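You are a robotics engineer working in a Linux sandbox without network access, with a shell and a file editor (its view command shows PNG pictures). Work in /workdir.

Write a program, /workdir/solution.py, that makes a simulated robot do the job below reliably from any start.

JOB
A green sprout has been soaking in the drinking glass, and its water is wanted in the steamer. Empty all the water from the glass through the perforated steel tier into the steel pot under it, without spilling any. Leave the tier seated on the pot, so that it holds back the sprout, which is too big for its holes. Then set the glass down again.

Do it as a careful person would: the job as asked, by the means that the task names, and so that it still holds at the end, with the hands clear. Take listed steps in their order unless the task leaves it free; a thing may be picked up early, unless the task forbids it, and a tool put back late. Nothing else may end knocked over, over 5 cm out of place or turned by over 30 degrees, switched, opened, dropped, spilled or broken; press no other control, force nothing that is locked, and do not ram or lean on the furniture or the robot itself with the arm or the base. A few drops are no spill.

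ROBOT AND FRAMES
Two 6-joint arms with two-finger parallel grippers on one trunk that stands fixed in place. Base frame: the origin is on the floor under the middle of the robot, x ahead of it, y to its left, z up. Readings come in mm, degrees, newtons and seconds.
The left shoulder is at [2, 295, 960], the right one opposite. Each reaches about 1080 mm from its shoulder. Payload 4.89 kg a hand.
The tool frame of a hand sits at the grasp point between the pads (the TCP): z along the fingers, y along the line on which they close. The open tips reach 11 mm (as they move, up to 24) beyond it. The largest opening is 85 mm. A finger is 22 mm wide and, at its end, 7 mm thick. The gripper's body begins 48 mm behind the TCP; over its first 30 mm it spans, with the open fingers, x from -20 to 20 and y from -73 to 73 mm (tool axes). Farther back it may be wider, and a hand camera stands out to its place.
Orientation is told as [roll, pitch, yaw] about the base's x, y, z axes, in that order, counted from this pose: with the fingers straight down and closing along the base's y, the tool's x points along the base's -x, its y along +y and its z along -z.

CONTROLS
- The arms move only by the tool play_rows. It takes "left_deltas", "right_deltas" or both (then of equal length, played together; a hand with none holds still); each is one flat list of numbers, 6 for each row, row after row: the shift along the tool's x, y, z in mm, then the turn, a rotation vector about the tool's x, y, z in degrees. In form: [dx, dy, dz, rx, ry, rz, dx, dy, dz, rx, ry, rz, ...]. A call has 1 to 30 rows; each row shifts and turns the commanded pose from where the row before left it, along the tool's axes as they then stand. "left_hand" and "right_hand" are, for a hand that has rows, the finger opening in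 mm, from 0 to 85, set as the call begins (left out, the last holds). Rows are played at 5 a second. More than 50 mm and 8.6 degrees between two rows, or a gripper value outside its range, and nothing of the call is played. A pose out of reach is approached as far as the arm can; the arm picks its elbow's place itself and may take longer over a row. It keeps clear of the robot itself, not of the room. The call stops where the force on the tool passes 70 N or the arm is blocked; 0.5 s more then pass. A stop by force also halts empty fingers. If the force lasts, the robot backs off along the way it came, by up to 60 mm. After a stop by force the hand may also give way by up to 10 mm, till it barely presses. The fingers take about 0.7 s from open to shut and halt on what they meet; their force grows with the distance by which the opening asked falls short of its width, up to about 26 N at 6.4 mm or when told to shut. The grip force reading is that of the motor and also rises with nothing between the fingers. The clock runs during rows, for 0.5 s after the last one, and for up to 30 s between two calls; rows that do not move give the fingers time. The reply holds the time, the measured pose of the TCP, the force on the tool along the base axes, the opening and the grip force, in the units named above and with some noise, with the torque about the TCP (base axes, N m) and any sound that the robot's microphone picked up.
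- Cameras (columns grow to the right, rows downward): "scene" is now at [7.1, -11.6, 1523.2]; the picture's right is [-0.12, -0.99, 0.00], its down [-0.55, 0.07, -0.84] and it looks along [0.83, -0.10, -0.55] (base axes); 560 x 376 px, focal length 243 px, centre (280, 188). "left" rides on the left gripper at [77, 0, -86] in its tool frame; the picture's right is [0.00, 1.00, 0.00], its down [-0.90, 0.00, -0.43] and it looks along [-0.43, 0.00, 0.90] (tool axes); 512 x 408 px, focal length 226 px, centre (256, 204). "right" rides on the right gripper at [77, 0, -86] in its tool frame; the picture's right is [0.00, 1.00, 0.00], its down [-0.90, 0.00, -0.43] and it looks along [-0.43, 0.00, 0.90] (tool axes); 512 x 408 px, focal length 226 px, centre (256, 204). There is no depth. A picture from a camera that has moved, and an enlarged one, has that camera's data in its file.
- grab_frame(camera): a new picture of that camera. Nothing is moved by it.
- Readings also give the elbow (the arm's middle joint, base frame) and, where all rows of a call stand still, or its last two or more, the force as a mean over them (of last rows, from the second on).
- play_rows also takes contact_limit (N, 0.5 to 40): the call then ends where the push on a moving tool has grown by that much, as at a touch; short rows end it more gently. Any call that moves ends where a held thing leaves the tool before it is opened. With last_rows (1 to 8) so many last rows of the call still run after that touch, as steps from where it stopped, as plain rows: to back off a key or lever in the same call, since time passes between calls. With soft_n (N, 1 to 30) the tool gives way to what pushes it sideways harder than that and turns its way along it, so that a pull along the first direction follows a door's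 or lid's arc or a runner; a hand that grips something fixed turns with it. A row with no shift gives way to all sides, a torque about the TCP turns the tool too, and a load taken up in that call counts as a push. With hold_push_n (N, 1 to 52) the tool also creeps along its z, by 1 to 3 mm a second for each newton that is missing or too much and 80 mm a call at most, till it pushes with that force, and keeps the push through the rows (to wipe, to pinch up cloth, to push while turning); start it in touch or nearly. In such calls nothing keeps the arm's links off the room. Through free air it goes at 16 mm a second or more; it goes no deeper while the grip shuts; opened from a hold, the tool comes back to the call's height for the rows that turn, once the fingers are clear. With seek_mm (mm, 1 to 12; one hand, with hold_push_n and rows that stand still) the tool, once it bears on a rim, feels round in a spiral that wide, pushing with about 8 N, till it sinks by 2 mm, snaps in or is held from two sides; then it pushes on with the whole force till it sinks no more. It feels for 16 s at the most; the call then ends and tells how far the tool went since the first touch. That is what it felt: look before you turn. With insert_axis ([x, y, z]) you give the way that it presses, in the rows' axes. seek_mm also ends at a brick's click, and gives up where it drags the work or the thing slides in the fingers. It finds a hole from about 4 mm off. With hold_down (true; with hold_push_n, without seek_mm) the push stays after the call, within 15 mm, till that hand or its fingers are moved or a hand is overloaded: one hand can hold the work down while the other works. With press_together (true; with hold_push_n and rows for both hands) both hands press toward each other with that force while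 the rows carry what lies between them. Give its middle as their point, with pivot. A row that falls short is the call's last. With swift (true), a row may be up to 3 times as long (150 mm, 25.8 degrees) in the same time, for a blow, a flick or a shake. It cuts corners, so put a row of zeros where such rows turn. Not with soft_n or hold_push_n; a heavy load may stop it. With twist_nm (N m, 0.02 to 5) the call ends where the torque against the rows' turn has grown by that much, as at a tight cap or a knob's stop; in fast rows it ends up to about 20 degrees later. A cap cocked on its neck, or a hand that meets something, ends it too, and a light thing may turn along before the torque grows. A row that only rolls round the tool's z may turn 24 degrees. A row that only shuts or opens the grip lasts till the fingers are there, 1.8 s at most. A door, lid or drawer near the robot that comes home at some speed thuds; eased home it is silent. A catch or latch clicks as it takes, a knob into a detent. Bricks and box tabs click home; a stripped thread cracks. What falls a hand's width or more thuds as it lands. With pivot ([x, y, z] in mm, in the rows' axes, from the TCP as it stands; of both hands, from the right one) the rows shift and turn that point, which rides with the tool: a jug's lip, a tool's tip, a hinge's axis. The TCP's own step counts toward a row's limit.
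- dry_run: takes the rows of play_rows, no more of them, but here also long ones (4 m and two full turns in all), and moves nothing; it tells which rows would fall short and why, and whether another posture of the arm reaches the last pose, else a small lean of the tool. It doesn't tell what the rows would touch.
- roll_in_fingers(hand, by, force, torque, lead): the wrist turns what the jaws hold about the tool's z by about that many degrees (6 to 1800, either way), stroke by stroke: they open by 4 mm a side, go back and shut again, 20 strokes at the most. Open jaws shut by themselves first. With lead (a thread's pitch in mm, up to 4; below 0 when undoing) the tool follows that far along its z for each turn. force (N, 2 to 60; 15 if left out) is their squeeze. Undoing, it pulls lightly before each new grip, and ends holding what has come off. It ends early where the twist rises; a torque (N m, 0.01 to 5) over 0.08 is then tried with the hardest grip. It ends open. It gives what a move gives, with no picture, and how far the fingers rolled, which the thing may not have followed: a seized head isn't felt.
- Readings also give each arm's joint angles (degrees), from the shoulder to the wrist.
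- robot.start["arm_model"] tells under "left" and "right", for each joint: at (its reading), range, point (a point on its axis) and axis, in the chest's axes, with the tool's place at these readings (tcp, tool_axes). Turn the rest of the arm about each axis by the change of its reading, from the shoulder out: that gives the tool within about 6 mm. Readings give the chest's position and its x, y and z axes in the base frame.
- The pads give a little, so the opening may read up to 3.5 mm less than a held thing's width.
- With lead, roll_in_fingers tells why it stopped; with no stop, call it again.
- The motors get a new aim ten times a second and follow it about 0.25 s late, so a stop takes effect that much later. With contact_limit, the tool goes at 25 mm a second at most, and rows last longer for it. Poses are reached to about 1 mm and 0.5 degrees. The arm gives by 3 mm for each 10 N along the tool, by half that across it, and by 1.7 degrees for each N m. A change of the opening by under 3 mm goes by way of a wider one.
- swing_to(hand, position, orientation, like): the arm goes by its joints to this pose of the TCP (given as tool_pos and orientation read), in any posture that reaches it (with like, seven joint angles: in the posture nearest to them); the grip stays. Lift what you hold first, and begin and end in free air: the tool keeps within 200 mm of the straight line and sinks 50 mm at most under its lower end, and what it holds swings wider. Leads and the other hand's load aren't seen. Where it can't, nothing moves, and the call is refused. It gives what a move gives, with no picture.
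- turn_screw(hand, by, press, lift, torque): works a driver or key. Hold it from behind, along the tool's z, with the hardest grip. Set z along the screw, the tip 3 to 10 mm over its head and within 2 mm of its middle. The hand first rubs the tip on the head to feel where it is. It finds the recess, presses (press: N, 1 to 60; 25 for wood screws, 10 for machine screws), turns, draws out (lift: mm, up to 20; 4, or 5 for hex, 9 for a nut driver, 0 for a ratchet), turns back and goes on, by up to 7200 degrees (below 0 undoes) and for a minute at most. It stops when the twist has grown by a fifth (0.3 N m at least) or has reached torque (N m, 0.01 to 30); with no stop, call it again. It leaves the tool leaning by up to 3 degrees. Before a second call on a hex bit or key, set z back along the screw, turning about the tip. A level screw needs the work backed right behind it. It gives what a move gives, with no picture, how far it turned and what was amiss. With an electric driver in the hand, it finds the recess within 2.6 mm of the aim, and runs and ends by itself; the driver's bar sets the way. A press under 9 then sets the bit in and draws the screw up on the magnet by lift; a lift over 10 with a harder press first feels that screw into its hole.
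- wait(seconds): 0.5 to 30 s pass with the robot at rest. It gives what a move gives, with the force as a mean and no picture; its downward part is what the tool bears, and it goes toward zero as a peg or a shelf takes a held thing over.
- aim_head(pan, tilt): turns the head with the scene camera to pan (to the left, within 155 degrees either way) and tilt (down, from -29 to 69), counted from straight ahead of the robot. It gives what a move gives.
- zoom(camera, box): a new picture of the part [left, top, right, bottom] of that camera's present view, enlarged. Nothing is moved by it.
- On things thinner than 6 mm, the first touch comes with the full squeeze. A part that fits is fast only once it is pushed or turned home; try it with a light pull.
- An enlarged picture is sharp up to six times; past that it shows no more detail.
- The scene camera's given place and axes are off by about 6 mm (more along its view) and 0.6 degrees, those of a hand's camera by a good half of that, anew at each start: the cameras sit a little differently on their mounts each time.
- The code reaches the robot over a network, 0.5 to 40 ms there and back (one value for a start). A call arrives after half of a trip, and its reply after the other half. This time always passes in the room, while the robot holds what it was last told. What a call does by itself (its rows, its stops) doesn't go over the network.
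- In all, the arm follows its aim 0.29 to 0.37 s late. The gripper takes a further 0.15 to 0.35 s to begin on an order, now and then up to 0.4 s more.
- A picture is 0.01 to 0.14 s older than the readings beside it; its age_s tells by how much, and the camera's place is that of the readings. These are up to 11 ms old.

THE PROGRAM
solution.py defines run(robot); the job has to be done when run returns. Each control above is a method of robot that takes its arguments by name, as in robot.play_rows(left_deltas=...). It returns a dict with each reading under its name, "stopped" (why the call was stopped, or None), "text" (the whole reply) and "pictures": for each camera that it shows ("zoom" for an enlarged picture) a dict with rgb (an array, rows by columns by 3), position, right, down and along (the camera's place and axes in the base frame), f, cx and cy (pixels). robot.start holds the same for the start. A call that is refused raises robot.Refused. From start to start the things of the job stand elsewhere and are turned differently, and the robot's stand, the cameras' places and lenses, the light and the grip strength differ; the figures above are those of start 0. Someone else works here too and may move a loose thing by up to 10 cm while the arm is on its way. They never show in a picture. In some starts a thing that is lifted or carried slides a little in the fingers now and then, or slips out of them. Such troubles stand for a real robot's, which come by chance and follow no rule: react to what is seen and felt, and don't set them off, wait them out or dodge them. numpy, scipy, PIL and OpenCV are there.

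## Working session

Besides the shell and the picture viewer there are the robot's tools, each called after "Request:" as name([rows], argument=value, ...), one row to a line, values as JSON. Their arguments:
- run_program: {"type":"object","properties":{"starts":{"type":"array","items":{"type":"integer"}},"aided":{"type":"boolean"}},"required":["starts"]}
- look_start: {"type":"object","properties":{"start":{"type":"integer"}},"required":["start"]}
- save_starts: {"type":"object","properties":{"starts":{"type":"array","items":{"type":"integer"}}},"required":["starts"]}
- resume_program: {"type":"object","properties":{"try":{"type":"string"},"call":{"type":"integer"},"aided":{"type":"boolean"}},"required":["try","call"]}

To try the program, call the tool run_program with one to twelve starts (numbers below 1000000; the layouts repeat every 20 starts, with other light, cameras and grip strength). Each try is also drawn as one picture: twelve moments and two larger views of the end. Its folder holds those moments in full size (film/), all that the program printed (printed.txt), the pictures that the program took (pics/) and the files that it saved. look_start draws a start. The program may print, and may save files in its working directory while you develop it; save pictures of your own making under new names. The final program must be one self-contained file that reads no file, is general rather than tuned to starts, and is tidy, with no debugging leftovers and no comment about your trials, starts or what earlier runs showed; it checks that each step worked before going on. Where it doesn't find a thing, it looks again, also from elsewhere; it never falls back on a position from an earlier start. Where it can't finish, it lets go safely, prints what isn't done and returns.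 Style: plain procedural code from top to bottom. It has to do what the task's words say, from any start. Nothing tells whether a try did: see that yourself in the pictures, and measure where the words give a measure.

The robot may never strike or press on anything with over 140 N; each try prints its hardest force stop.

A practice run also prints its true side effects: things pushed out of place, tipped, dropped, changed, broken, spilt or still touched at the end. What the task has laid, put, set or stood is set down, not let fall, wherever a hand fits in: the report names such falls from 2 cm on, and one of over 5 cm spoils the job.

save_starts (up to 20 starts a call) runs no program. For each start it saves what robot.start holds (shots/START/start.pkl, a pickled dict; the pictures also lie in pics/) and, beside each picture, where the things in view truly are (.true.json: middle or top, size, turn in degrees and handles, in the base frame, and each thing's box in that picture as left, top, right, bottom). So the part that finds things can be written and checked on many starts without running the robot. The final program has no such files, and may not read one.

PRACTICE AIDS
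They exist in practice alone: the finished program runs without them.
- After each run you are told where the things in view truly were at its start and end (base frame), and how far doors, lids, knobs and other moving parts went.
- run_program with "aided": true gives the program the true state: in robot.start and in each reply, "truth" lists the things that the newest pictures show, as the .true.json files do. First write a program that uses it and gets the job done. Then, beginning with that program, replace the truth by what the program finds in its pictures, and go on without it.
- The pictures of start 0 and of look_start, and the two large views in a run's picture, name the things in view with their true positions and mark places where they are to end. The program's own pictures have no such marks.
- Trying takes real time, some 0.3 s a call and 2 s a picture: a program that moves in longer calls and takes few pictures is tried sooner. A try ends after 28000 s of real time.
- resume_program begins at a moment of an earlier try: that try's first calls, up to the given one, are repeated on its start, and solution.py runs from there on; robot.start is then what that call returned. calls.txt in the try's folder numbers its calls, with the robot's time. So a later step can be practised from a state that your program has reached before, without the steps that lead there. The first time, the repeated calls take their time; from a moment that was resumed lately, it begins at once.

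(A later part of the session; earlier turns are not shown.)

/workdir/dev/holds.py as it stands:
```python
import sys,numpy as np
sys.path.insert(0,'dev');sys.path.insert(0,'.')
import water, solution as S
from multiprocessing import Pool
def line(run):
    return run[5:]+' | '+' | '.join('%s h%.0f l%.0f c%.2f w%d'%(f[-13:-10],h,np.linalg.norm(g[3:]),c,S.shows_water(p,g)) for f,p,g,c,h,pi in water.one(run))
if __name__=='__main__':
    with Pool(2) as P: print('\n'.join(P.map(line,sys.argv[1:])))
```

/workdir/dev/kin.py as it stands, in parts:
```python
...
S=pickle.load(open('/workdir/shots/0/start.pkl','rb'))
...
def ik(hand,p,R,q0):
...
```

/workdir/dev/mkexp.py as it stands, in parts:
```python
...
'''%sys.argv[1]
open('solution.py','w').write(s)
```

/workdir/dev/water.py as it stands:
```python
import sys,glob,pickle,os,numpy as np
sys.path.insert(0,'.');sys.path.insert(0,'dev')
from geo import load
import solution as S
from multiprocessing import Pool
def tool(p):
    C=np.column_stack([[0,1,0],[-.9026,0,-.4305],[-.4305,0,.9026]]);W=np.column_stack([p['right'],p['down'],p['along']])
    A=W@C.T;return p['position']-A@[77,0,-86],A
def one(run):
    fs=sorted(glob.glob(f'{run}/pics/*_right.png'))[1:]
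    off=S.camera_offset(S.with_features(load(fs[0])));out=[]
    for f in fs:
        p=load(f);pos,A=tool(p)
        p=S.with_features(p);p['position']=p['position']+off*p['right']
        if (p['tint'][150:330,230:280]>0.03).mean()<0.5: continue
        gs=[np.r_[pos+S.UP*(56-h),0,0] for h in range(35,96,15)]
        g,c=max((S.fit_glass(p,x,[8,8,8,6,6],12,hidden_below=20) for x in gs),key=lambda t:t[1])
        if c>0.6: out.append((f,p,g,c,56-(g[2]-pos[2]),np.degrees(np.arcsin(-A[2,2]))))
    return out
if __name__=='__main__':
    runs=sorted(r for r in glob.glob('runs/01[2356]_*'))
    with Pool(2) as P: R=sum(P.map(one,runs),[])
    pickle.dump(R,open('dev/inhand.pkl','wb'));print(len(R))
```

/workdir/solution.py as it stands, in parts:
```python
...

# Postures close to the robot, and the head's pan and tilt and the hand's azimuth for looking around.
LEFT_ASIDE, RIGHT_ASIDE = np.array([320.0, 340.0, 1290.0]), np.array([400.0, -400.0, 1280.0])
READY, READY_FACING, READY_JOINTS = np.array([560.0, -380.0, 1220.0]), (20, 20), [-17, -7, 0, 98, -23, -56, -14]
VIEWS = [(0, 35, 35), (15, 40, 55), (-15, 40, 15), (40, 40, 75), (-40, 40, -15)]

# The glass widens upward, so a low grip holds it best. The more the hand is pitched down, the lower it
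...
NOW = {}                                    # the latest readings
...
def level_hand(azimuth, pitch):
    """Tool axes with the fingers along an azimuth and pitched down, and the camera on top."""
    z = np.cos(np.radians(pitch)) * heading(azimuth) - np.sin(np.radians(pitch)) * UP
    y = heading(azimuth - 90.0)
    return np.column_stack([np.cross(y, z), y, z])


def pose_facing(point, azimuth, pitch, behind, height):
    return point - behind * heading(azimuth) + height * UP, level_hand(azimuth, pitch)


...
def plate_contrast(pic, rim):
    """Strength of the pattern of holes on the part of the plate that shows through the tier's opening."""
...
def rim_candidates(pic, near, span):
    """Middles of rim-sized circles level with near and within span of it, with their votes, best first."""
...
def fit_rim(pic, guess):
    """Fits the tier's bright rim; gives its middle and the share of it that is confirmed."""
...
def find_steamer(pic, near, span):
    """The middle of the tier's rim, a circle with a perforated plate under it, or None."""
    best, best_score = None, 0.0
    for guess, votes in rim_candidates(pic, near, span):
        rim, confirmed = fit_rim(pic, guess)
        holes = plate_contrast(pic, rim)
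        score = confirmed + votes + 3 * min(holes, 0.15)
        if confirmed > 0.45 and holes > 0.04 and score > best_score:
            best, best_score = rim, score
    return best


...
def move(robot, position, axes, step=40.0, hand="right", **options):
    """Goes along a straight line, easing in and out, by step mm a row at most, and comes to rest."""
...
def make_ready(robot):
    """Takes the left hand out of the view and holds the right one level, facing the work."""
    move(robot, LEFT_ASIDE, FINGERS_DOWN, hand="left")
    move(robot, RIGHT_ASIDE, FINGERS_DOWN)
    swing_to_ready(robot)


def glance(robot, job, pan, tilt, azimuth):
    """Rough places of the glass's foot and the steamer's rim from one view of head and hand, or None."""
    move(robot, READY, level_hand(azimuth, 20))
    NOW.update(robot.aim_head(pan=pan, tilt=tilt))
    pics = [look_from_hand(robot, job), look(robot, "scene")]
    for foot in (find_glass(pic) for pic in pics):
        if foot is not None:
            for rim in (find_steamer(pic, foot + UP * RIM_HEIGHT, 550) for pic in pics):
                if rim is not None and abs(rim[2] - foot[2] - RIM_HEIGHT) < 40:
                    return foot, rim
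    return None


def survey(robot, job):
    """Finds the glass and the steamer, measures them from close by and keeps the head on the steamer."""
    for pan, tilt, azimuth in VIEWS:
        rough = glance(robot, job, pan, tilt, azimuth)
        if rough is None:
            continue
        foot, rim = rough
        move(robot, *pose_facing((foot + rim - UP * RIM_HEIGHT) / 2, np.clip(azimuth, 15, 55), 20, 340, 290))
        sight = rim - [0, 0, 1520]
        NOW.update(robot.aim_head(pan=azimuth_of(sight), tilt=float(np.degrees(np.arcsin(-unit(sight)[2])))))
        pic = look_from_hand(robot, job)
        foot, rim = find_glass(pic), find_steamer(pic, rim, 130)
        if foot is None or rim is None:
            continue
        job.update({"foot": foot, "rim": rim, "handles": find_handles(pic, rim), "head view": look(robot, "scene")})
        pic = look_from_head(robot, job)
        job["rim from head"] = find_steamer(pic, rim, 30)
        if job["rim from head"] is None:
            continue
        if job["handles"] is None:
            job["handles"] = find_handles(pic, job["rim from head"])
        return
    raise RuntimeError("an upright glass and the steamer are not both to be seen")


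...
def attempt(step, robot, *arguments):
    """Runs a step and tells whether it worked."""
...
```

```bash
cd /workdir && python3 - <<'E'
import sys,numpy as np
sys.path.insert(0,'dev');sys.path.insert(0,'.')
from kin import *
import solution as S
np.set_printoptions(precision=0,suppress=True)
def path(q,p0,a0,p1,a1):
    worst=999
    for s in np.linspace(0,1,12):
        q,e=ik('right',p0+s*(p1-p0),S.level_hand(a0+s*(a1-a0),20),q);worst=min(worst,q[4])
    return q,worst
for az in (35,45,55,65,75,15,-15):
    q,w=path(S.READY_JOINTS,S.READY,20,S.READY,az);print('ready',az,q,'least wrist',round(w))
    for mid in ([860,-20,910],[720,40,910],[850,-90,910]):
        a=np.clip(az,15,55);p,_=S.pose_facing(np.array(mid,float),a,20,340,290)
        q2,w=path(q,S.READY,az,p,a);print('     close',mid,q2,round(w))
E
```

```text
ready 35 [-40.  -2.   0.  95. -52. -25. -53.] least wrist -52
     close [860, -20, 910] [-10.  -4.   0.  96. -26. -48. -19.] -52
     close [720, 40, 910] [  0. -21.   0. 109. -27. -58. -13.] -52
     close [850, -90, 910] [-24.  -5.   0.  98. -32. -37. -29.] -52
ready 45 [-41.   6.   0.  93. -71. -20. -80.] least wrist -71
     close [860, -20, 910] [-20.   7.   0.  87. -37. -32. -36.] -71
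     close [720, 40, 910] [-18. -14.   0. 105. -37. -34. -33.] -71
     close [850, -90, 910] [-30.   9.   0.  87. -49. -25. -52.] -71
ready 55 [ -41.   12.    0.   93.  -92.  -21. -108.] least wrist -92
     close [860, -20, 910] [-24.  22.   0.  72. -59. -23. -60.] -92
     close [720, 40, 910] [-24.   1.   0.  97. -55. -23. -61.] -92
     close [850, -90, 910] [-32.  24.   0.  73. -75. -20. -82.] -92
ready 65 [ -40.   17.    0.   91. -108.  -25. -129.] least wrist -108
     close [860, -20, 910] [-24.  22.   0.  72. -59. -23. -60.] -108
     close [720, 40, 910] [-24.   1.   0.  97. -55. -23. -61.] -108
     close [850, -90, 910] [-32.  24.   0.  73. -75. -20. -82.] -108
ready 75 [ -39.   21.    0.   88. -119.  -30. -142.] least wrist -119
     close [860, -20, 910] [-24.  22.   0.  72. -59. -23. -60.] -119
     close [720, 40, 910] [-24.   1.   0.  97. -55. -23. -61.] -119
     close [850, -90, 910] [-32.  24.   0.  73. -75. -20. -82.] -119
ready 15 [-32. -13.   0. 101. -31. -46. -20.] least wrist -34
     close [860, -20, 910] [ 23.  -4.   0.  95. -19. -98.   3.] -31
     close [720, 40, 910] [  47.   -7.    0.   98.  -22. -119.   12.] -31
     close [850, -90, 910] [ 11. -12.   0. 102. -20. -86.  -1.] -31
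ready -15 [ -7. -12.   0.  99. -23. -97.   3.] least wrist -34
     close [860, -20, 910] [ 23.  -4.   0.  95. -19. -98.   3.] -23
     close [720, 40, 910] [  47.   -7.    0.   98.  -22. -119.   12.] -24
     close [850, -90, 910] [ 11. -12.   0. 102. -20. -86.  -1.] -23
```

```bash
cd /workdir && python3 - <<'E'
s=open('solution.py').read()
def rep(a,b):
    global s
    assert s.count(a)==1,(s.count(a),a)
    s=s.replace(a,b)
rep('''    best, best_score = None, 0.0
    for guess, votes in rim_candidates(pic, near, span):
        rim, confirmed = fit_rim(pic, guess)
        holes = plate_contrast(pic, rim)
        score = confirmed + votes + 3 * min(holes, 0.15)
        if confirmed > 0.45 and holes > 0.04 and score > best_score:
''','''    best, best_score = None, 1.3
    for guess, votes in rim_candidates(pic, near, span):
        rim, confirmed = fit_rim(pic, guess)
        score = confirmed + 2 * votes
        if score > best_score and confirmed > 0.35 and plate_contrast(pic, rim) > 0.04:
''')
rep('''# Postures close to the robot, and the head's pan and tilt and the hand's azimuth for looking around.
''','''# Postures close to the robot.
''')
rep('''VIEWS = [(0, 35, 35), (15, 40, 55), (-15, 40, 15), (40, 40, 75), (-40, 40, -15)]
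''','''
# Views for looking around: the head's pan and tilt, then the hand's shift to the left and its azimuth.
VIEWS = [(0, 35, 0, 35), (15, 40, 160, 35), (-15, 40, 0, 15), (40, 40, 280, 50), (-40, 40, 0, -15)]
''')
rep('''def glance(robot, job, pan, tilt, azimuth):''','''def glance(robot, job, pan, tilt, shift, azimuth):''')
rep('''    move(robot, READY, level_hand(azimuth, 20))
''','''    move(robot, READY + [0, shift, 0], level_hand(azimuth, 20))
''')
rep('''    for pan, tilt, azimuth in VIEWS:
        rough = glance(robot, job, pan, tilt, azimuth)
''','''    for view in VIEWS:
        rough = glance(robot, job, *view)
''')
rep('''np.clip(azimuth, 15, 55), 20, 340, 290))''','''np.clip(view[-1], 25, 40), 20, 340, 290))''')
open('solution.py','w').write(s)
E
cp solution.py dev/sol_v8.py
python3 - <<'E'
import sys,numpy as np
sys.path.insert(0,'/workdir/dev');sys.path.insert(0,'/workdir')
from kin import *
import solution as S
np.set_printoptions(precision=0,suppress=True)
def path(q,p0,a0,p1,a1):
    worst=999
    for s in np.linspace(0,1,10):
        q,e=ik('right',p0+s*(p1-p0),S.level_hand(a0+s*(a1-a0),20),q);worst=min(worst,q[4])
    return q,worst
q,p0,a0=S.READY_JOINTS,S.READY,20
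for _,_,sh,az in S.VIEWS:
    p=S.READY+[0,sh,0];q,w=path(q,p0,a0,p,az);p0,a0=p,az;print('view',sh,az,q,'least wrist',round(w))
    print('    close',[round(path(q,p,az,S.pose_facing(np.array(m,float),np.clip(az,25,40),20,340,290)[0],np.clip(az,25,40))[1]) for m in ([860,-20,910],[720,40,910],[850,-90,910],[800,-160,910])])
E
cat >> solution.py <<'E'


def run(robot):
    NOW.update(robot.start)
    make_ready(robot)
    views = list(VIEWS)
    for view in views:
        job = {}
        VIEWS[:] = [view]
        if attempt(survey, robot, job):
            print(view, job["foot"].round(), job["rim"].round(), job["handles"])
E
```

```text
view 0 35 [-40.  -2.   0.  95. -52. -25. -53.] least wrist -52
    close [-52, -52, -52, -52]
view 160 35 [-12.  -7.   0.  96. -30. -46. -20.] least wrist -52
    close [-30, -30, -32, -51]
view 0 15 [-32. -13.   0. 101. -31. -46. -20.] least wrist -31
    close [-31, -31, -31, -35]
view 280 50 [  2.   2.   0.  87. -29. -46. -21.] least wrist -31
    close [-30, -31, -39, -62]
view 0 -15 [ -7. -12.   0.  99. -23. -97.   3.] least wrist -29
    close [-23, -24, -24, -35]
```

Request:
run_program(starts=[115,105,110])

```text
start 115: the program ran to its end; ended at 52 s after 48 calls; force stops 0; side effects: none; picture: runs/021_start115/film.png
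truly, at the start (base frame, mm): glass middle [940.0, -148.0, 965.0], turned -135.0 degrees; steamer pot middle [796.0, 102.0, 955.0], turned -17.0 degrees; lower steamer tier middle [796.0, 102.0, 1019.0], turned -17.0 degrees
truly, at the end (base frame, mm): glass middle [940.0, -148.0, 965.0], turned -135.0 degrees; steamer pot middle [796.0, 102.0, 955.0], turned -17.0 degrees; lower steamer tier middle [796.0, 102.0, 1019.0], turned -17.0 degrees
(0, 35, 0, 35) [ 934. -150.  917.] [ 792.  101. 1053.] 162.0
(15, 40, 160, 35) [ 933. -150.  918.] [ 792.  101. 1054.] 162.0
(-15, 40, 0, 15) [ 933. -149.  918.] [ 793.  102. 1052.] 162.0
(40, 40, 280, 50) [ 935. -150.  917.] [ 791.  100. 1055.] 164.0
(-40, 40, 0, -15) [ 933. -149.  918.] [ 793.  102. 1052.] 164.0

start 105: the program ran to its end; ended at 57 s after 48 calls; force stops 0; side effects: none; picture: runs/021_start105/film.png
truly, at the start (base frame, mm): glass middle [870.0, -78.0, 965.0], turned -135.0 degrees; steamer pot middle [577.0, 167.0, 955.0], turned 46.0 degrees; lower steamer tier middle [577.0, 167.0, 1019.0], turned 46.0 degrees
truly, at the end (base frame, mm): glass middle [870.0, -78.0, 965.0], turned -135.0 degrees; steamer pot middle [577.0, 167.0, 955.0], turned 46.0 degrees; lower steamer tier middle [577.0, 167.0, 1019.0], turned 46.0 degrees
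(0, 35, 0, 35) [863. -81. 914.] [ 573.  164. 1053.] 46.0
(15, 40, 160, 35) [862. -81. 914.] [ 574.  164. 1053.] 46.0
(-15, 40, 0, 15) [862. -80. 914.] [ 573.  166. 1051.] 44.0
(40, 40, 280, 50) [864. -81. 913.] [ 574.  164. 1053.] 46.0
(-40, 40, 0, -15) [860. -80. 915.] [ 573.  165. 1051.] 44.0

start 110: the program ran to its end; ended at 51 s after 48 calls; force stops 0; side effects: none; picture: runs/021_start110/film.png
truly, at the start (base frame, mm): glass middle [905.0, -113.0, 965.0], turned -135.0 degrees; steamer pot middle [716.0, 97.0, 955.0], turned -133.0 degrees; lower steamer tier middle [716.0, 97.0, 1019.0], turned -133.0 degrees
truly, at the end (base frame, mm): glass middle [905.0, -113.0, 965.0], turned -135.0 degrees; steamer pot middle [716.0, 97.0, 955.0], turned -133.0 degrees; lower steamer tier middle [716.0, 97.0, 1019.0], turned -133.0 degrees
(0, 35, 0, 35) [ 893. -119.  915.] [ 714.   95. 1046.] 48.0
(15, 40, 160, 35) [ 895. -118.  914.] [ 713.   95. 1046.] 46.0
(-15, 40, 0, 15) [ 895. -116.  913.] [ 714.   97. 1044.] 46.0
(40, 40, 280, 50) [ 896. -119.  914.] [ 713.   95. 1046.] 48.0
(-40, 40, 0, -15) [ 893. -117.  914.] [ 714.   96. 1044.] 46.0
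```

```bash
cd /workdir && cp dev/sol_v8.py solution.py && python3 -c "import solution" && grep -c "^def run" solution.py && tail -18 solution.py && sed -n 28,50p solution.py
```

```text
1

def run(robot):
    NOW.update(robot.start)
    job = {"holding": False, "emptied": False, "slipped": False}
    done = False
    if attempt(make_ready, robot):
        for _ in range(ATTEMPTS):
            done = attempt(whole_job, robot, job)
            if done or not any(attempt(let_go, robot, job) for _ in range(3)):
                break
    if job["slipped"]:
        print("The glass slipped out of the fingers on the way, so some water may have been spilt.")
    if not job["emptied"]:
        print("Not done: the glass has not been emptied into the steamer.")
    elif not done:
        print("Not done: the glass standing free and the tier seated on the pot are not confirmed.")
    else:
        print("The glass is empty and stands on the worktop; the seated tier holds the sprout.")
                                         (54, 0, -90), (38, 38, -90), (32, 32, -142)]]
                        + [(x, y, z) for x in (62, 96) for y in (-18, 18) for z in (-72, -108)], float)

# Postures close to the robot.
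LEFT_ASIDE, RIGHT_ASIDE = np.array([320.0, 340.0, 1290.0]), np.array([400.0, -400.0, 1280.0])
READY, READY_FACING, READY_JOINTS = np.array([560.0, -380.0, 1220.0]), (20, 20), [-17, -7, 0, 98, -23, -56, -14]

# Views for looking around: the head's pan and tilt, then the hand's shift to the left and its azimuth.
VIEWS = [(0, 35, 0, 35), (15, 40, 160, 35), (-15, 40, 0, 15), (40, 40, 280, 50), (-40, 40, 0, -15)]

# The glass widens upward, so a low grip holds it best. The more the hand is pitched down, the lower it
# can grip with its body clear of the worktop, but the less far it reaches.
GRIP_HEIGHT_BY_PITCH = {10: 50.0, 4: 60.0}
OPEN, GRIP = 85.0, 53.0

# Stands of the hand at the glass, as (distance behind its axis, height over the grip), and tilts of the glass.
ABOVE, BEHIND, CLOSE, GRASP = (200, 150), (180, 10), (90, 6), (-3, 0)
LIFTED, HOVERING, RAISED = (-3, 20), (-3, 95), (20, 165)
TILTS_TO_BRIM = [2, 6, 11, 16, 21, 26, 31, 35, 38, 40]
TILTS_POURING = [*range(42, 101, 2), 103, 108, 114, 120, 126, 130]
ATTEMPTS = 6

NOW = {}                                    # the latest readings
```

Request:
run_program(starts=[124,125,126,127,128,129,130,131,132,133,134,135])

```text
start 124: the program ran to its end; ended at 97 s after 59 calls; force stops 0; side effects: none; picture: runs/022_start124/film.png
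truly, at the start (base frame, mm): glass middle [905.0, -113.0, 965.0], turned -135.0 degrees; steamer pot middle [737.0, 11.0, 955.0], turned -50.0 degrees; lower steamer tier middle [737.0, 11.0, 1019.0], turned -50.0 degrees
truly, at the end (base frame, mm): glass middle [907.0, -112.0, 965.0], turned -135.0 degrees; steamer pot middle [737.0, 11.0, 955.0], turned -50.0 degrees; lower steamer tier middle [737.0, 11.0, 1019.0], turned -50.0 degrees
truly, parts that move: left fryer dial turns from 0 (shut) to 210 (open) degrees: 0 at the start, 0 to 0 on the way, 0 at the end; left fryer drawer slides from 0 (shut) to 210 (open) mm: 0 at the start, 0 to 0 on the way, 0 at the end; right fryer dial turns from 0 (shut) to 210 (open) degrees: 0 at the start, 0 to 0 on the way, 0 at the end; pan drawer slides from 0 (shut) to 390 (open) mm: 0 at the start, 0 to 0 on the way, 0 at the end; baking drawer slides from 0 (shut) to 390 (open) mm: 0 at the start, 0 to 0 on the way, 0 at the end; right fryer drawer slides from 0 (shut) to 210 (open) mm: 0 at the start, 0 to 0 on the way, 0 at the end; twin fryer wall switch turns from -9 (shut) to 9 (open) degrees: 9 at the start, 9 to 9 on the way, 9 at the end; red cooker switch turns from -9 (shut) to 9 (open) degrees: 9 at the start, 9 to 9 on the way, 9 at the end
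The glass is empty and stands on the worktop; the seated tier holds the sprout.

start 125: the program ran to its end; ended at 104 s after 54 calls; force stops 0; side effects: none; picture: runs/022_start125/film.png
truly, at the start (base frame, mm): glass middle [870.0, -78.0, 965.0], turned -135.0 degrees; steamer pot middle [577.0, 167.0, 955.0], turned 46.0 degrees; lower steamer tier middle [577.0, 167.0, 1019.0], turned 46.0 degrees
truly, at the end (base frame, mm): glass middle [872.0, -75.0, 965.0], turned -136.0 degrees; steamer pot middle [577.0, 167.0, 955.0], turned 46.0 degrees; lower steamer tier middle [577.0, 167.0, 1019.0], turned 46.0 degrees; sprout middle [540.0, 231.0, 1010.0], turned -177.0 degrees
truly, parts that move: left fryer dial turns from 0 (shut) to 210 (open) degrees: 0 at the start, 0 to 0 on the way, 0 at the end; left fryer drawer slides from 0 (shut) to 210 (open) mm: 0 at the start, 0 to 0 on the way, 0 at the end; pan drawer slides from 0 (shut) to 390 (open) mm: 0 at the start, 0 to 0 on the way, 0 at the end; baking drawer slides from 0 (shut) to 390 (open) mm: 0 at the start, 0 to 0 on the way, 0 at the end; right fryer drawer slides from 0 (shut) to 210 (open) mm: 0 at the start, 0 to 0 on the way, 0 at the end; right fryer dial turns from 0 (shut) to 210 (open) degrees: 0 at the start, 0 to 0 on the way, 0 at the end; twin fryer wall switch turns from -9 (shut) to 9 (open) degrees: 9 at the start, 9 to 9 on the way, 9 at the end
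The glass is empty and stands on the worktop; the seated tier holds the sprout.

start 126: the program ran to its end; ended at 99 s after 54 calls; force stops 0; side effects: none; picture: runs/022_start126/film.png
truly, at the start (base frame, mm): glass middle [905.0, -113.0, 965.0], turned -135.0 degrees; steamer pot middle [701.0, 81.0, 955.0], turned -127.0 degrees; lower steamer tier middle [701.0, 81.0, 1019.0], turned -127.0 degrees
truly, at the end (base frame, mm): glass middle [907.0, -111.0, 965.0], turned -140.0 degrees; steamer pot middle [701.0, 81.0, 955.0], turned -127.0 degrees; lower steamer tier middle [701.0, 81.0, 1019.0], turned -127.0 degrees
truly, parts that move: left fryer dial turns from 0 (shut) to 210 (open) degrees: 0 at the start, 0 to 0 on the way, 0 at the end; left fryer drawer slides from 0 (shut) to 210 (open) mm: 0 at the start, 0 to 0 on the way, 0 at the end; pan drawer slides from 0 (shut) to 390 (open) mm: 0 at the start, 0 to 0 on the way, 0 at the end; baking drawer slides from 0 (shut) to 390 (open) mm: 0 at the start, 0 to 0 on the way, 0 at the end; right fryer drawer slides from 0 (shut) to 210 (open) mm: 0 at the start, 0 to 0 on the way, 0 at the end; twin fryer wall switch turns from -9 (shut) to 9 (open) degrees: 9 at the start, 9 to 9 on the way, 9 at the end; red cooker switch turns from -9 (shut) to 9 (open) degrees: 9 at the start, 9 to 9 on the way, 9 at the end
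The glass is empty and stands on the worktop; the seated tier holds the sprout.

start 127: the program ran to its end; ended at 95 s after 54 calls; force stops 0; side effects: none; picture: runs/022_start127/film.png
truly, at the start (base frame, mm): glass middle [905.0, -42.0, 965.0], turned -135.0 degrees; steamer pot middle [757.0, 102.0, 955.0], turned 59.0 degrees; lower steamer tier middle [757.0, 102.0, 1019.0], turned 59.0 degrees
truly, at the end (base frame, mm): glass middle [905.0, -42.0, 965.0], turned -132.0 degrees; steamer pot middle [757.0, 102.0, 955.0], turned 59.0 degrees; lower steamer tier middle [757.0, 102.0, 1019.0], turned 59.0 degrees
truly, parts that move: left fryer dial turns from 0 (shut) to 210 (open) degrees: 0 at the start, 0 to 0 on the way, 0 at the end; left fryer drawer slides from 0 (shut) to 210 (open) mm: 0 at the start, 0 to 0 on the way, 0 at the end; pan drawer slides from 0 (shut) to 390 (open) mm: 0 at the start, 0 to 0 on the way, 0 at the end; baking drawer slides from 0 (shut) to 390 (open) mm: 0 at the start, 0 to 0 on the way, 0 at the end; right fryer drawer slides from 0 (shut) to 210 (open) mm: 0 at the start, 0 to 0 on the way, 0 at the end; twin fryer wall switch turns from -9 (shut) to 9 (open) degrees: 9 at the start, 9 to 9 on the way, 9 at the end; red cooker switch turns from -9 (shut) to 9 (open) degrees: 9 at the start, 9 to 9 on the way, 9 at the end
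The glass is empty and stands on the worktop; the seated tier holds the sprout.

start 128: the program ran to its end; ended at 97 s after 54 calls; force stops 0; side effects: none; picture: runs/022_start128/film.png
truly, at the start (base frame, mm): glass middle [940.0, -78.0, 965.0], turned -135.0 degrees; steamer pot middle [785.0, 81.0, 955.0], turned -146.0 degrees; lower steamer tier middle [785.0, 81.0, 1019.0], turned -146.0 degrees
truly, at the end (base frame, mm): glass middle [943.0, -76.0, 965.0], turned -137.0 degrees; steamer pot middle [785.0, 81.0, 955.0], turned -146.0 degrees; lower steamer tier middle [785.0, 81.0, 1019.0], turned -146.0 degrees
truly, parts that move: left fryer dial turns from 0 (shut) to 210 (open) degrees: 0 at the start, 0 to 0 on the way, 0 at the end; left fryer drawer slides from 0 (shut) to 210 (open) mm: 0 at the start, 0 to 0 on the way, 0 at the end; pan drawer slides from 0 (shut) to 390 (open) mm: 0 at the start, 0 to 0 on the way, 0 at the end; baking drawer slides from 0 (shut) to 390 (open) mm: 0 at the start, 0 to 0 on the way, 0 at the end; right fryer drawer slides from 0 (shut) to 210 (open) mm: 0 at the start, 0 to 0 on the way, 0 at the end; twin fryer wall switch turns from -9 (shut) to 9 (open) degrees: 9 at the start, 9 to 9 on the way, 9 at the end; red cooker switch turns from -9 (shut) to 9 (open) degrees: 9 at the start, 9 to 9 on the way, 9 at the end
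The glass is empty and stands on the worktop; the seated tier holds the sprout.

start 129: the program ran to its end; ended at 101 s after 54 calls; force stops 0; side effects: none; picture: runs/022_start129/film.png
truly, at the start (base frame, mm): glass middle [940.0, -148.0, 965.0], turned -135.0 degrees; steamer pot middle [716.0, 42.0, 955.0], turned 9.0 degrees; lower steamer tier middle [716.0, 42.0, 1019.0], turned 9.0 degrees
truly, at the end (base frame, mm): glass middle [944.0, -146.0, 965.0], turned -140.0 degrees; steamer pot middle [716.0, 42.0, 955.0], turned 9.0 degrees; lower steamer tier middle [716.0, 42.0, 1019.0], turned 9.0 degrees
truly, parts that move: left fryer dial turns from 0 (shut) to 210 (open) degrees: 0 at the start, 0 to 0 on the way, 0 at the end; left fryer drawer slides from 0 (shut) to 210 (open) mm: 0 at the start, 0 to 0 on the way, 0 at the end; pan drawer slides from 0 (shut) to 390 (open) mm: 0 at the start, 0 to 0 on the way, 0 at the end; baking drawer slides from 0 (shut) to 390 (open) mm: 0 at the start, 0 to 0 on the way, 0 at the end; right fryer drawer slides from 0 (shut) to 210 (open) mm: 0 at the start, 0 to 0 on the way, 0 at the end; twin fryer wall switch turns from -9 (shut) to 9 (open) degrees: 9 at the start, 9 to 9 on the way, 9 at the end; red cooker switch turns from -9 (shut) to 9 (open) degrees: 9 at the start, 9 to 9 on the way, 9 at the end
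The glass is empty and stands on the worktop; the seated tier holds the sprout.

start 130: the program ran to its end; ended at 101 s after 54 calls; force stops 0; side effects: none; picture: runs/022_start130/film.png
truly, at the start (base frame, mm): glass middle [905.0, -113.0, 965.0], turned -135.0 degrees; steamer pot middle [716.0, 97.0, 955.0], turned -133.0 degrees; lower steamer tier middle [716.0, 97.0, 1019.0], turned -133.0 degrees
truly, at the end (base frame, mm): glass middle [903.0, -115.0, 965.0], turned -136.0 degrees; steamer pot middle [716.0, 97.0, 955.0], turned -133.0 degrees; lower steamer tier middle [716.0, 97.0, 1019.0], turned -133.0 degrees
truly, parts that move: left fryer dial turns from 0 (shut) to 210 (open) degrees: 0 at the start, 0 to 0 on the way, 0 at the end; left fryer drawer slides from 0 (shut) to 210 (open) mm: 0 at the start, 0 to 0 on the way, 0 at the end; pan drawer slides from 0 (shut) to 390 (open) mm: 0 at the start, 0 to 0 on the way, 0 at the end; baking drawer slides from 0 (shut) to 390 (open) mm: 0 at the start, 0 to 0 on the way, 0 at the end; right fryer drawer slides from 0 (shut) to 210 (open) mm: 0 at the start, 0 to 0 on the way, 0 at the end; right fryer dial turns from 0 (shut) to 210 (open) degrees: 0 at the start, 0 to 0 on the way, 0 at the end; twin fryer wall switch turns from -9 (shut) to 9 (open) degrees: 9 at the start, 9 to 9 on the way, 9 at the end; red cooker switch turns from -9 (shut) to 9 (open) degrees: 9 at the start, 9 to 9 on the way, 9 at the end
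The glass is empty and stands on the worktop; the seated tier holds the sprout.

start 131: the program ran to its end; ended at 100 s after 54 calls; force stops 0; side effects: none; picture: runs/022_start131/film.png
truly, at the start (base frame, mm): glass middle [905.0, -184.0, 965.0], turned -135.0 degrees; steamer pot middle [641.0, 74.0, 955.0], turned -141.0 degrees; lower steamer tier middle [641.0, 74.0, 1019.0], turned -141.0 degrees
truly, at the end (base frame, mm): glass middle [908.0, -180.0, 965.0], turned -140.0 degrees; steamer pot middle [641.0, 74.0, 955.0], turned -141.0 degrees; lower steamer tier middle [641.0, 74.0, 1019.0], turned -141.0 degrees; sprout middle [609.0, 140.0, 1010.0], turned 179.0 degrees
truly, parts that move: left fryer dial turns from 0 (shut) to 210 (open) degrees: 0 at the start, 0 to 0 on the way, 0 at the end; left fryer drawer slides from 0 (shut) to 210 (open) mm: 0 at the start, 0 to 0 on the way, 0 at the end; pan drawer slides from 0 (shut) to 390 (open) mm: 0 at the start, 0 to 0 on the way, 0 at the end; baking drawer slides from 0 (shut) to 390 (open) mm: 0 at the start, 0 to 0 on the way, 0 at the end; right fryer drawer slides from 0 (shut) to 210 (open) mm: 0 at the start, 0 to 0 on the way, 0 at the end; twin fryer wall switch turns from -9 (shut) to 9 (open) degrees: 9 at the start, 9 to 9 on the way, 9 at the end; red cooker switch turns from -9 (shut) to 9 (open) degrees: 9 at the start, 9 to 9 on the way, 9 at the end
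The glass is empty and stands on the worktop; the seated tier holds the sprout.

start 132: the program ran to its end; ended at 101 s after 54 calls; force stops 0; side effects: none; picture: runs/022_start132/film.png
truly, at the start (base frame, mm): glass middle [905.0, -184.0, 965.0], turned -135.0 degrees; steamer pot middle [705.0, 21.0, 955.0], turned 104.0 degrees; lower steamer tier middle [705.0, 21.0, 1019.0], turned 104.0 degrees
truly, at the end (base frame, mm): glass middle [907.0, -183.0, 965.0], turned -135.0 degrees; steamer pot middle [705.0, 21.0, 955.0], turned 104.0 degrees; lower steamer tier middle [705.0, 21.0, 1019.0], turned 104.0 degrees
truly, parts that move: left fryer dial turns from 0 (shut) to 210 (open) degrees: 0 at the start, 0 to 0 on the way, 0 at the end; left fryer drawer slides from 0 (shut) to 210 (open) mm: 0 at the start, 0 to 0 on the way, 0 at the end; pan drawer slides from 0 (shut) to 390 (open) mm: 0 at the start, 0 to 0 on the way, 0 at the end; baking drawer slides from 0 (shut) to 390 (open) mm: 0 at the start, 0 to 0 on the way, 0 at the end; right fryer drawer slides from 0 (shut) to 210 (open) mm: 0 at the start, 0 to 0 on the way, 0 at the end; twin fryer wall switch turns from -9 (shut) to 9 (open) degrees: 9 at the start, 9 to 9 on the way, 9 at the end; red cooker switch turns from -9 (shut) to 9 (open) degrees: 9 at the start, 9 to 9 on the way, 9 at the end
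The glass is empty and stands on the worktop; the seated tier holds the sprout.

start 133: the program ran to its end; ended at 103 s after 54 calls; force stops 0; side effects: none; picture: runs/022_start133/film.png
truly, at the start (base frame, mm): glass middle [940.0, -148.0, 965.0], turned -135.0 degrees; steamer pot middle [716.0, 75.0, 955.0], turned 20.0 degrees; lower steamer tier middle [716.0, 75.0, 1019.0], turned 20.0 degrees
truly, at the end (base frame, mm): glass middle [939.0, -151.0, 965.0], turned -140.0 degrees; steamer pot middle [716.0, 75.0, 955.0], turned 20.0 degrees; lower steamer tier middle [716.0, 75.0, 1019.0], turned 20.0 degrees
truly, parts that move: left fryer dial turns from 0 (shut) to 210 (open) degrees: 0 at the start, 0 to 0 on the way, 0 at the end; left fryer drawer slides from 0 (shut) to 210 (open) mm: 0 at the start, 0 to 0 on the way, 0 at the end; pan drawer slides from 0 (shut) to 390 (open) mm: 0 at the start, 0 to 0 on the way, 0 at the end; baking drawer slides from 0 (shut) to 390 (open) mm: 0 at the start, 0 to 0 on the way, 0 at the end; right fryer drawer slides from 0 (shut) to 210 (open) mm: 0 at the start, 0 to 0 on the way, 0 at the end; twin fryer wall switch turns from -9 (shut) to 9 (open) degrees: 9 at the start, 9 to 9 on the way, 9 at the end; red cooker switch turns from -9 (shut) to 9 (open) degrees: 9 at the start, 9 to 9 on the way, 9 at the end
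The glass is empty and stands on the worktop; the seated tier holds the sprout.

start 134: the program ran to its end; ended at 97 s after 54 calls; force stops 0; side effects: none; picture: runs/022_start134/film.png
truly, at the start (base frame, mm): glass middle [870.0, -78.0, 965.0], turned -135.0 degrees; steamer pot middle [711.0, 105.0, 955.0], turned 35.0 degrees; lower steamer tier middle [711.0, 105.0, 1019.0], turned 35.0 degrees
truly, at the end (base frame, mm): glass middle [869.0, -80.0, 965.0], turned -140.0 degrees; steamer pot middle [711.0, 105.0, 955.0], turned 35.0 degrees; lower steamer tier middle [711.0, 105.0, 1019.0], turned 35.0 degrees
truly, parts that move: left fryer dial turns from 0 (shut) to 210 (open) degrees: 0 at the start, 0 to 0 on the way, 0 at the end; left fryer drawer slides from 0 (shut) to 210 (open) mm: 0 at the start, 0 to 0 on the way, 0 at the end; pan drawer slides from 0 (shut) to 390 (open) mm: 0 at the start, 0 to 0 on the way, 0 at the end; baking drawer slides from 0 (shut) to 390 (open) mm: 0 at the start, 0 to 0 on the way, 0 at the end; right fryer drawer slides from 0 (shut) to 210 (open) mm: 0 at the start, 0 to 0 on the way, 0 at the end; twin fryer wall switch turns from -9 (shut) to 9 (open) degrees: 9 at the start, 9 to 9 on the way, 9 at the end; red cooker switch turns from -9 (shut) to 9 (open) degrees: 9 at the start, 9 to 9 on the way, 9 at the end
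The glass is empty and stands on the worktop; the seated tier holds the sprout.

start 135: the program ran to its end; ended at 203 s after 122 calls; force stops 0; side effects: none; picture: runs/022_start135/film.png
truly, at the start (base frame, mm): glass middle [940.0, -148.0, 965.0], turned -135.0 degrees; steamer pot middle [796.0, 102.0, 955.0], turned -17.0 degrees; lower steamer tier middle [796.0, 102.0, 1019.0], turned -17.0 degrees
truly, at the end (base frame, mm): glass middle [939.0, -144.0, 965.0], turned -140.0 degrees; steamer pot middle [796.0, 102.0, 955.0], turned -17.0 degrees; lower steamer tier middle [796.0, 102.0, 1019.0], turned -17.0 degrees
truly, parts that move: left fryer dial turns from 0 (shut) to 210 (open) degrees: 0 at the start, 0 to 0 on the way, 0 at the end; left fryer drawer slides from 0 (shut) to 210 (open) mm: 0 at the start, 0 to 0 on the way, 0 at the end; pan drawer slides from 0 (shut) to 390 (open) mm: 0 at the start, 0 to 0 on the way, 0 at the end; baking drawer slides from 0 (shut) to 390 (open) mm: 0 at the start, 0 to 0 on the way, 0 at the end; right fryer drawer slides from 0 (shut) to 210 (open) mm: 0 at the start, 0 to 0 on the way, 0 at the end; twin fryer wall switch turns from -9 (shut) to 9 (open) degrees: 9 at the start, 9 to 9 on the way, 9 at the end; red cooker switch turns from -9 (shut) to 9 (open) degrees: 9 at the start, 9 to 9 on the way, 9 at the end
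Setback: the glass has slid too far in the fingers
Setback: the glass has slid too far in the fingers
The glass is empty and stands on the worktop; the seated tier holds the sprout.
```

```bash
cd /workdir && cmp solution.py runs/022_start135/solution.py && echo "file is the tested one"; grep -n "DEV\|truth\|open(\|imread\|pickle" solution.py; grep -n "#" solution.py | grep -v "# ---"; python3 dev/holds.py runs/022_* | tee dev/holds022.txt; python3 - <<'E'
import glob,cv2,numpy as np
tiles=[]
for line in open('dev/holds022.txt'):
    parts=line.strip().split(' | ');run='runs/'+parts[0];n=parts[-1].split()[0]
    a=cv2.imread(f'{run}/pics/{n}_right.png')[70:370,106:406]
    z=cv2.resize(cv2.imread(sorted(glob.glob(f'{run}/pics/*_zoom.png'))[-1]),(300,300),interpolation=cv2.INTER_AREA)
    t=np.hstack([a,z]).copy();cv2.putText(t,parts[0][9:],(4,20),0,.7,(0,255,255),2);tiles.append(t)
cv2.imwrite('dev/v.png',np.vstack([np.hstack(tiles[i:i+3]) for i in range(0,12,3)]))
E
```

```text
file is the tested one
17:# Sizes of the things.
19:RIM_HEIGHT, RIM_R = 137.0, 104.3            # the tier's rim, over the worktop
20:PLATE_DEPTH, PLATE_R = 52.0, 80.0           # the perforated plate, under the rim
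23:# The hand in tool axes: half its open outline as (z, y), and its corners while it holds the glass.
31:# Postures close to the robot.
35:# Views for looking around: the head's pan and tilt, then the hand's shift to the left and its azimuth.
38:# The glass widens upward, so a low grip holds it best. The more the hand is pitched down, the lower it
39:# can grip with its body clear of the worktop, but the less far it reaches.
43:# Stands of the hand at the glass, as (distance behind its axis, height over the grip), and tilts of the glass.
50:NOW = {}                                    # the latest readings
022_start124 | 031 h52 l1 c1.00 w1 | 036 h52 l1 c0.98 w1 | 040 h52 l1 c1.00 w1 | 051 h52 l0 c1.00 w0 | 052 h52 l1 c1.00 w0
022_start125 | 028 h50 l0 c0.99 w1 | 033 h51 l0 c0.98 w1 | 038 h51 l1 c0.98 w1 | 048 h51 l1 c0.99 w0 | 049 h51 l1 c0.98 w0
022_start126 | 028 h51 l1 c0.94 w1 | 033 h51 l1 c0.95 w1 | 038 h52 l1 c0.98 w1 | 048 h52 l1 c0.99 w0 | 049 h52 l1 c0.99 w0
022_start127 | 028 h51 l0 c0.98 w1 | 033 h52 l0 c0.99 w1 | 037 h52 l1 c0.99 w1 | 048 h52 l0 c1.00 w0 | 049 h52 l0 c1.00 w0
022_start128 | 028 h53 l1 c1.00 w1 | 033 h53 l1 c0.95 w1 | 037 h54 l1 c1.00 w1 | 048 h54 l1 c1.00 w0 | 049 h54 l1 c1.00 w0
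022_start129 | 028 h51 l1 c0.99 w1 | 033 h51 l1 c0.90 w1 | 038 h51 l1 c0.99 w1 | 048 h51 l1 c0.97 w0 | 049 h51 l1 c0.99 w0
022_start130 | 028 h50 l1 c1.00 w1 | 033 h50 l0 c0.95 w1 | 038 h50 l1 c0.99 w1 | 048 h50 l0 c0.96 w0 | 049 h50 l0 c0.97 w0
022_start131 | 027 h53 l1 c0.77 w1 | 032 h51 l1 c0.92 w1 | 037 h51 l1 c0.99 w1 | 047 h48 l7 c1.00 w0 | 048 h48 l7 c0.98 w0
022_start132 | 028 h52 l0 c0.88 w1 | 033 h52 l2 c0.85 w1 | 038 h52 l1 c0.98 w1 | 048 h52 l1 c1.00 w0 | 049 h52 l1 c1.00 w0
022_start133 | 028 h49 l0 c0.93 w1 | 033 h50 l0 c0.94 w1 | 038 h50 l1 c0.99 w1 | 048 h42 l0 c0.97 w0 | 049 h42 l0 c0.96 w0
022_start134 | 028 h51 l1 c1.00 w1 | 033 h51 l1 c0.95 w1 | 037 h52 l1 c0.99 w1 | 048 h52 l1 c0.99 w0 | 049 h52 l1 c1.00 w0
022_start135 | 028 h48 l1 c0.92 w1 | 033 h102 l3 c0.88 w0 | 069 h51 l1 c0.96 w1 | 074 h91 l2 c0.98 w1 | 109 h51 l0 c0.97 w1 | 114 h52 l1 c0.94 w1 | 118 h52 l1 c0.90 w1 | 128 h46 l1 c0.98 w0 | 129 h46 l1 c0.97 w0
```

View /workdir/dev/v.png

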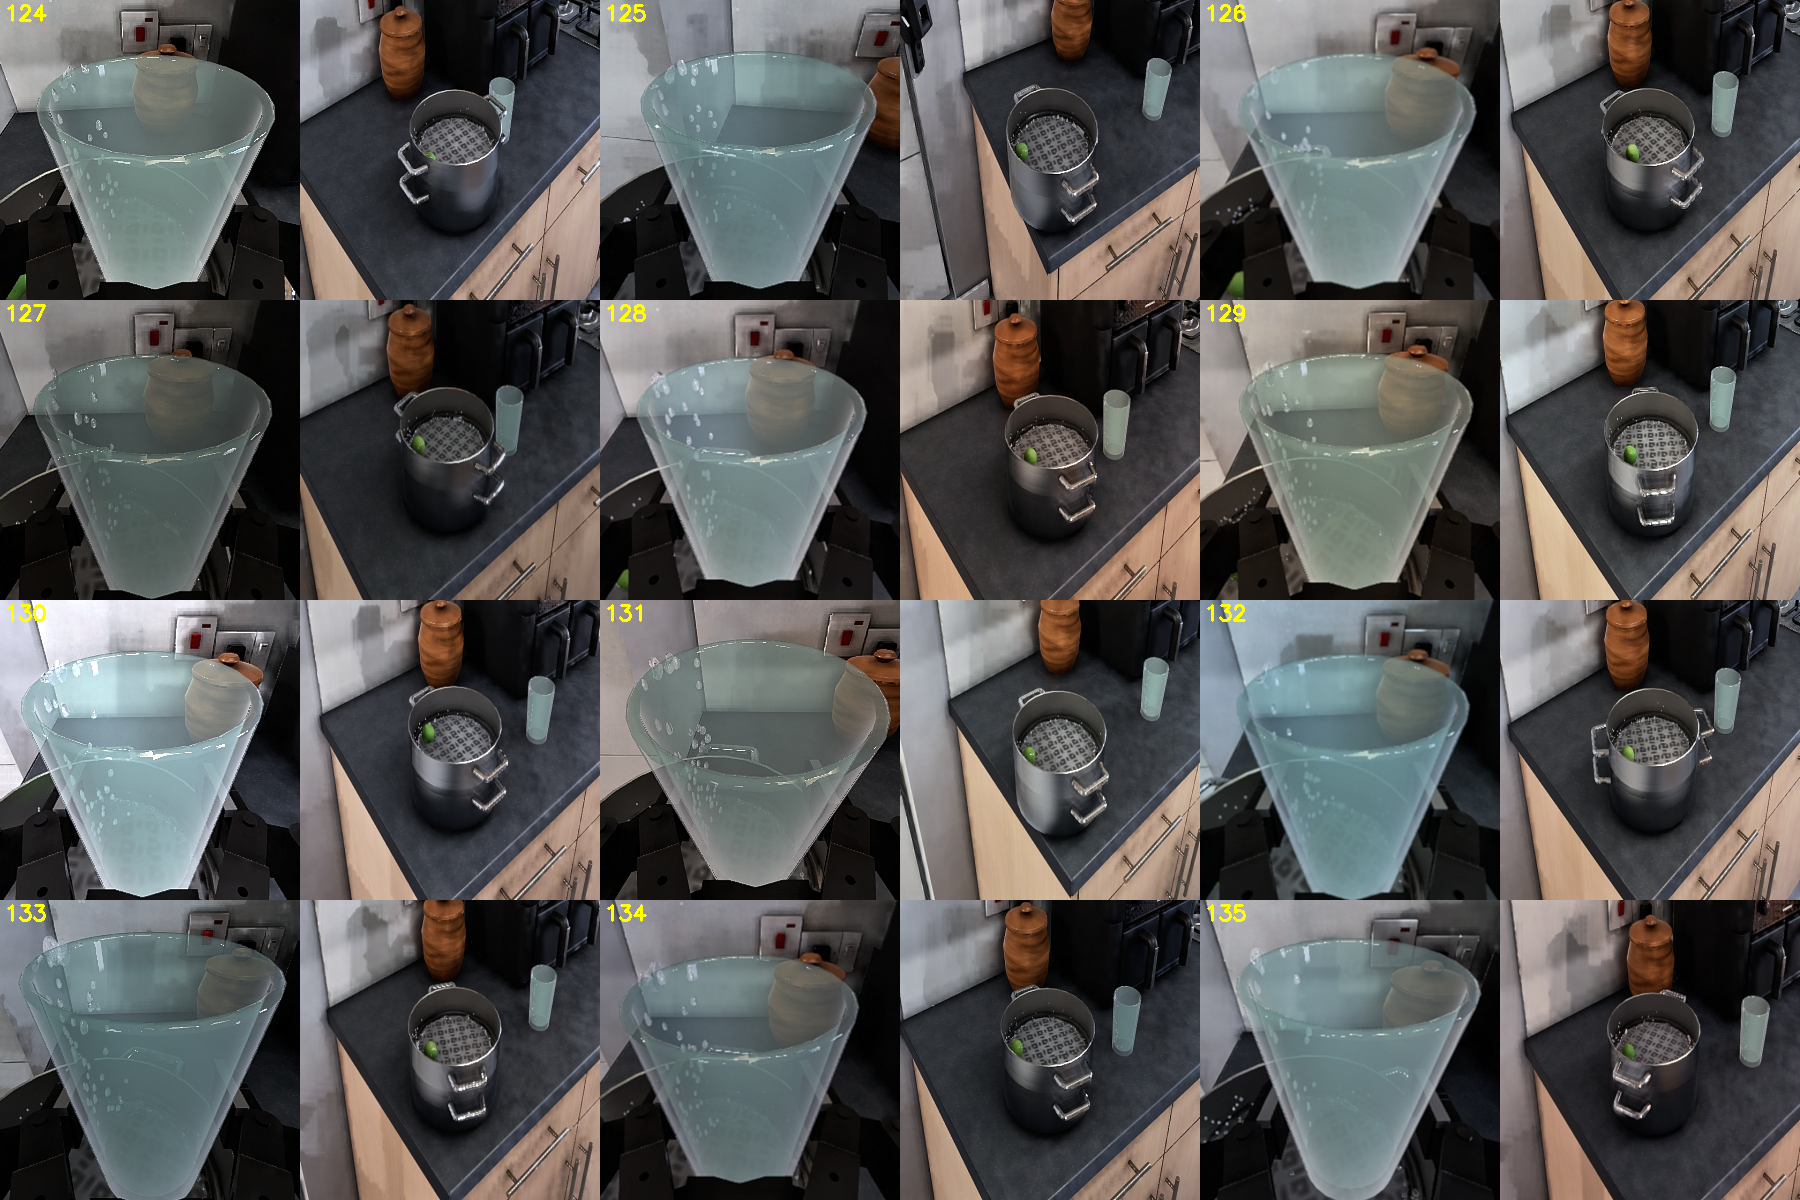

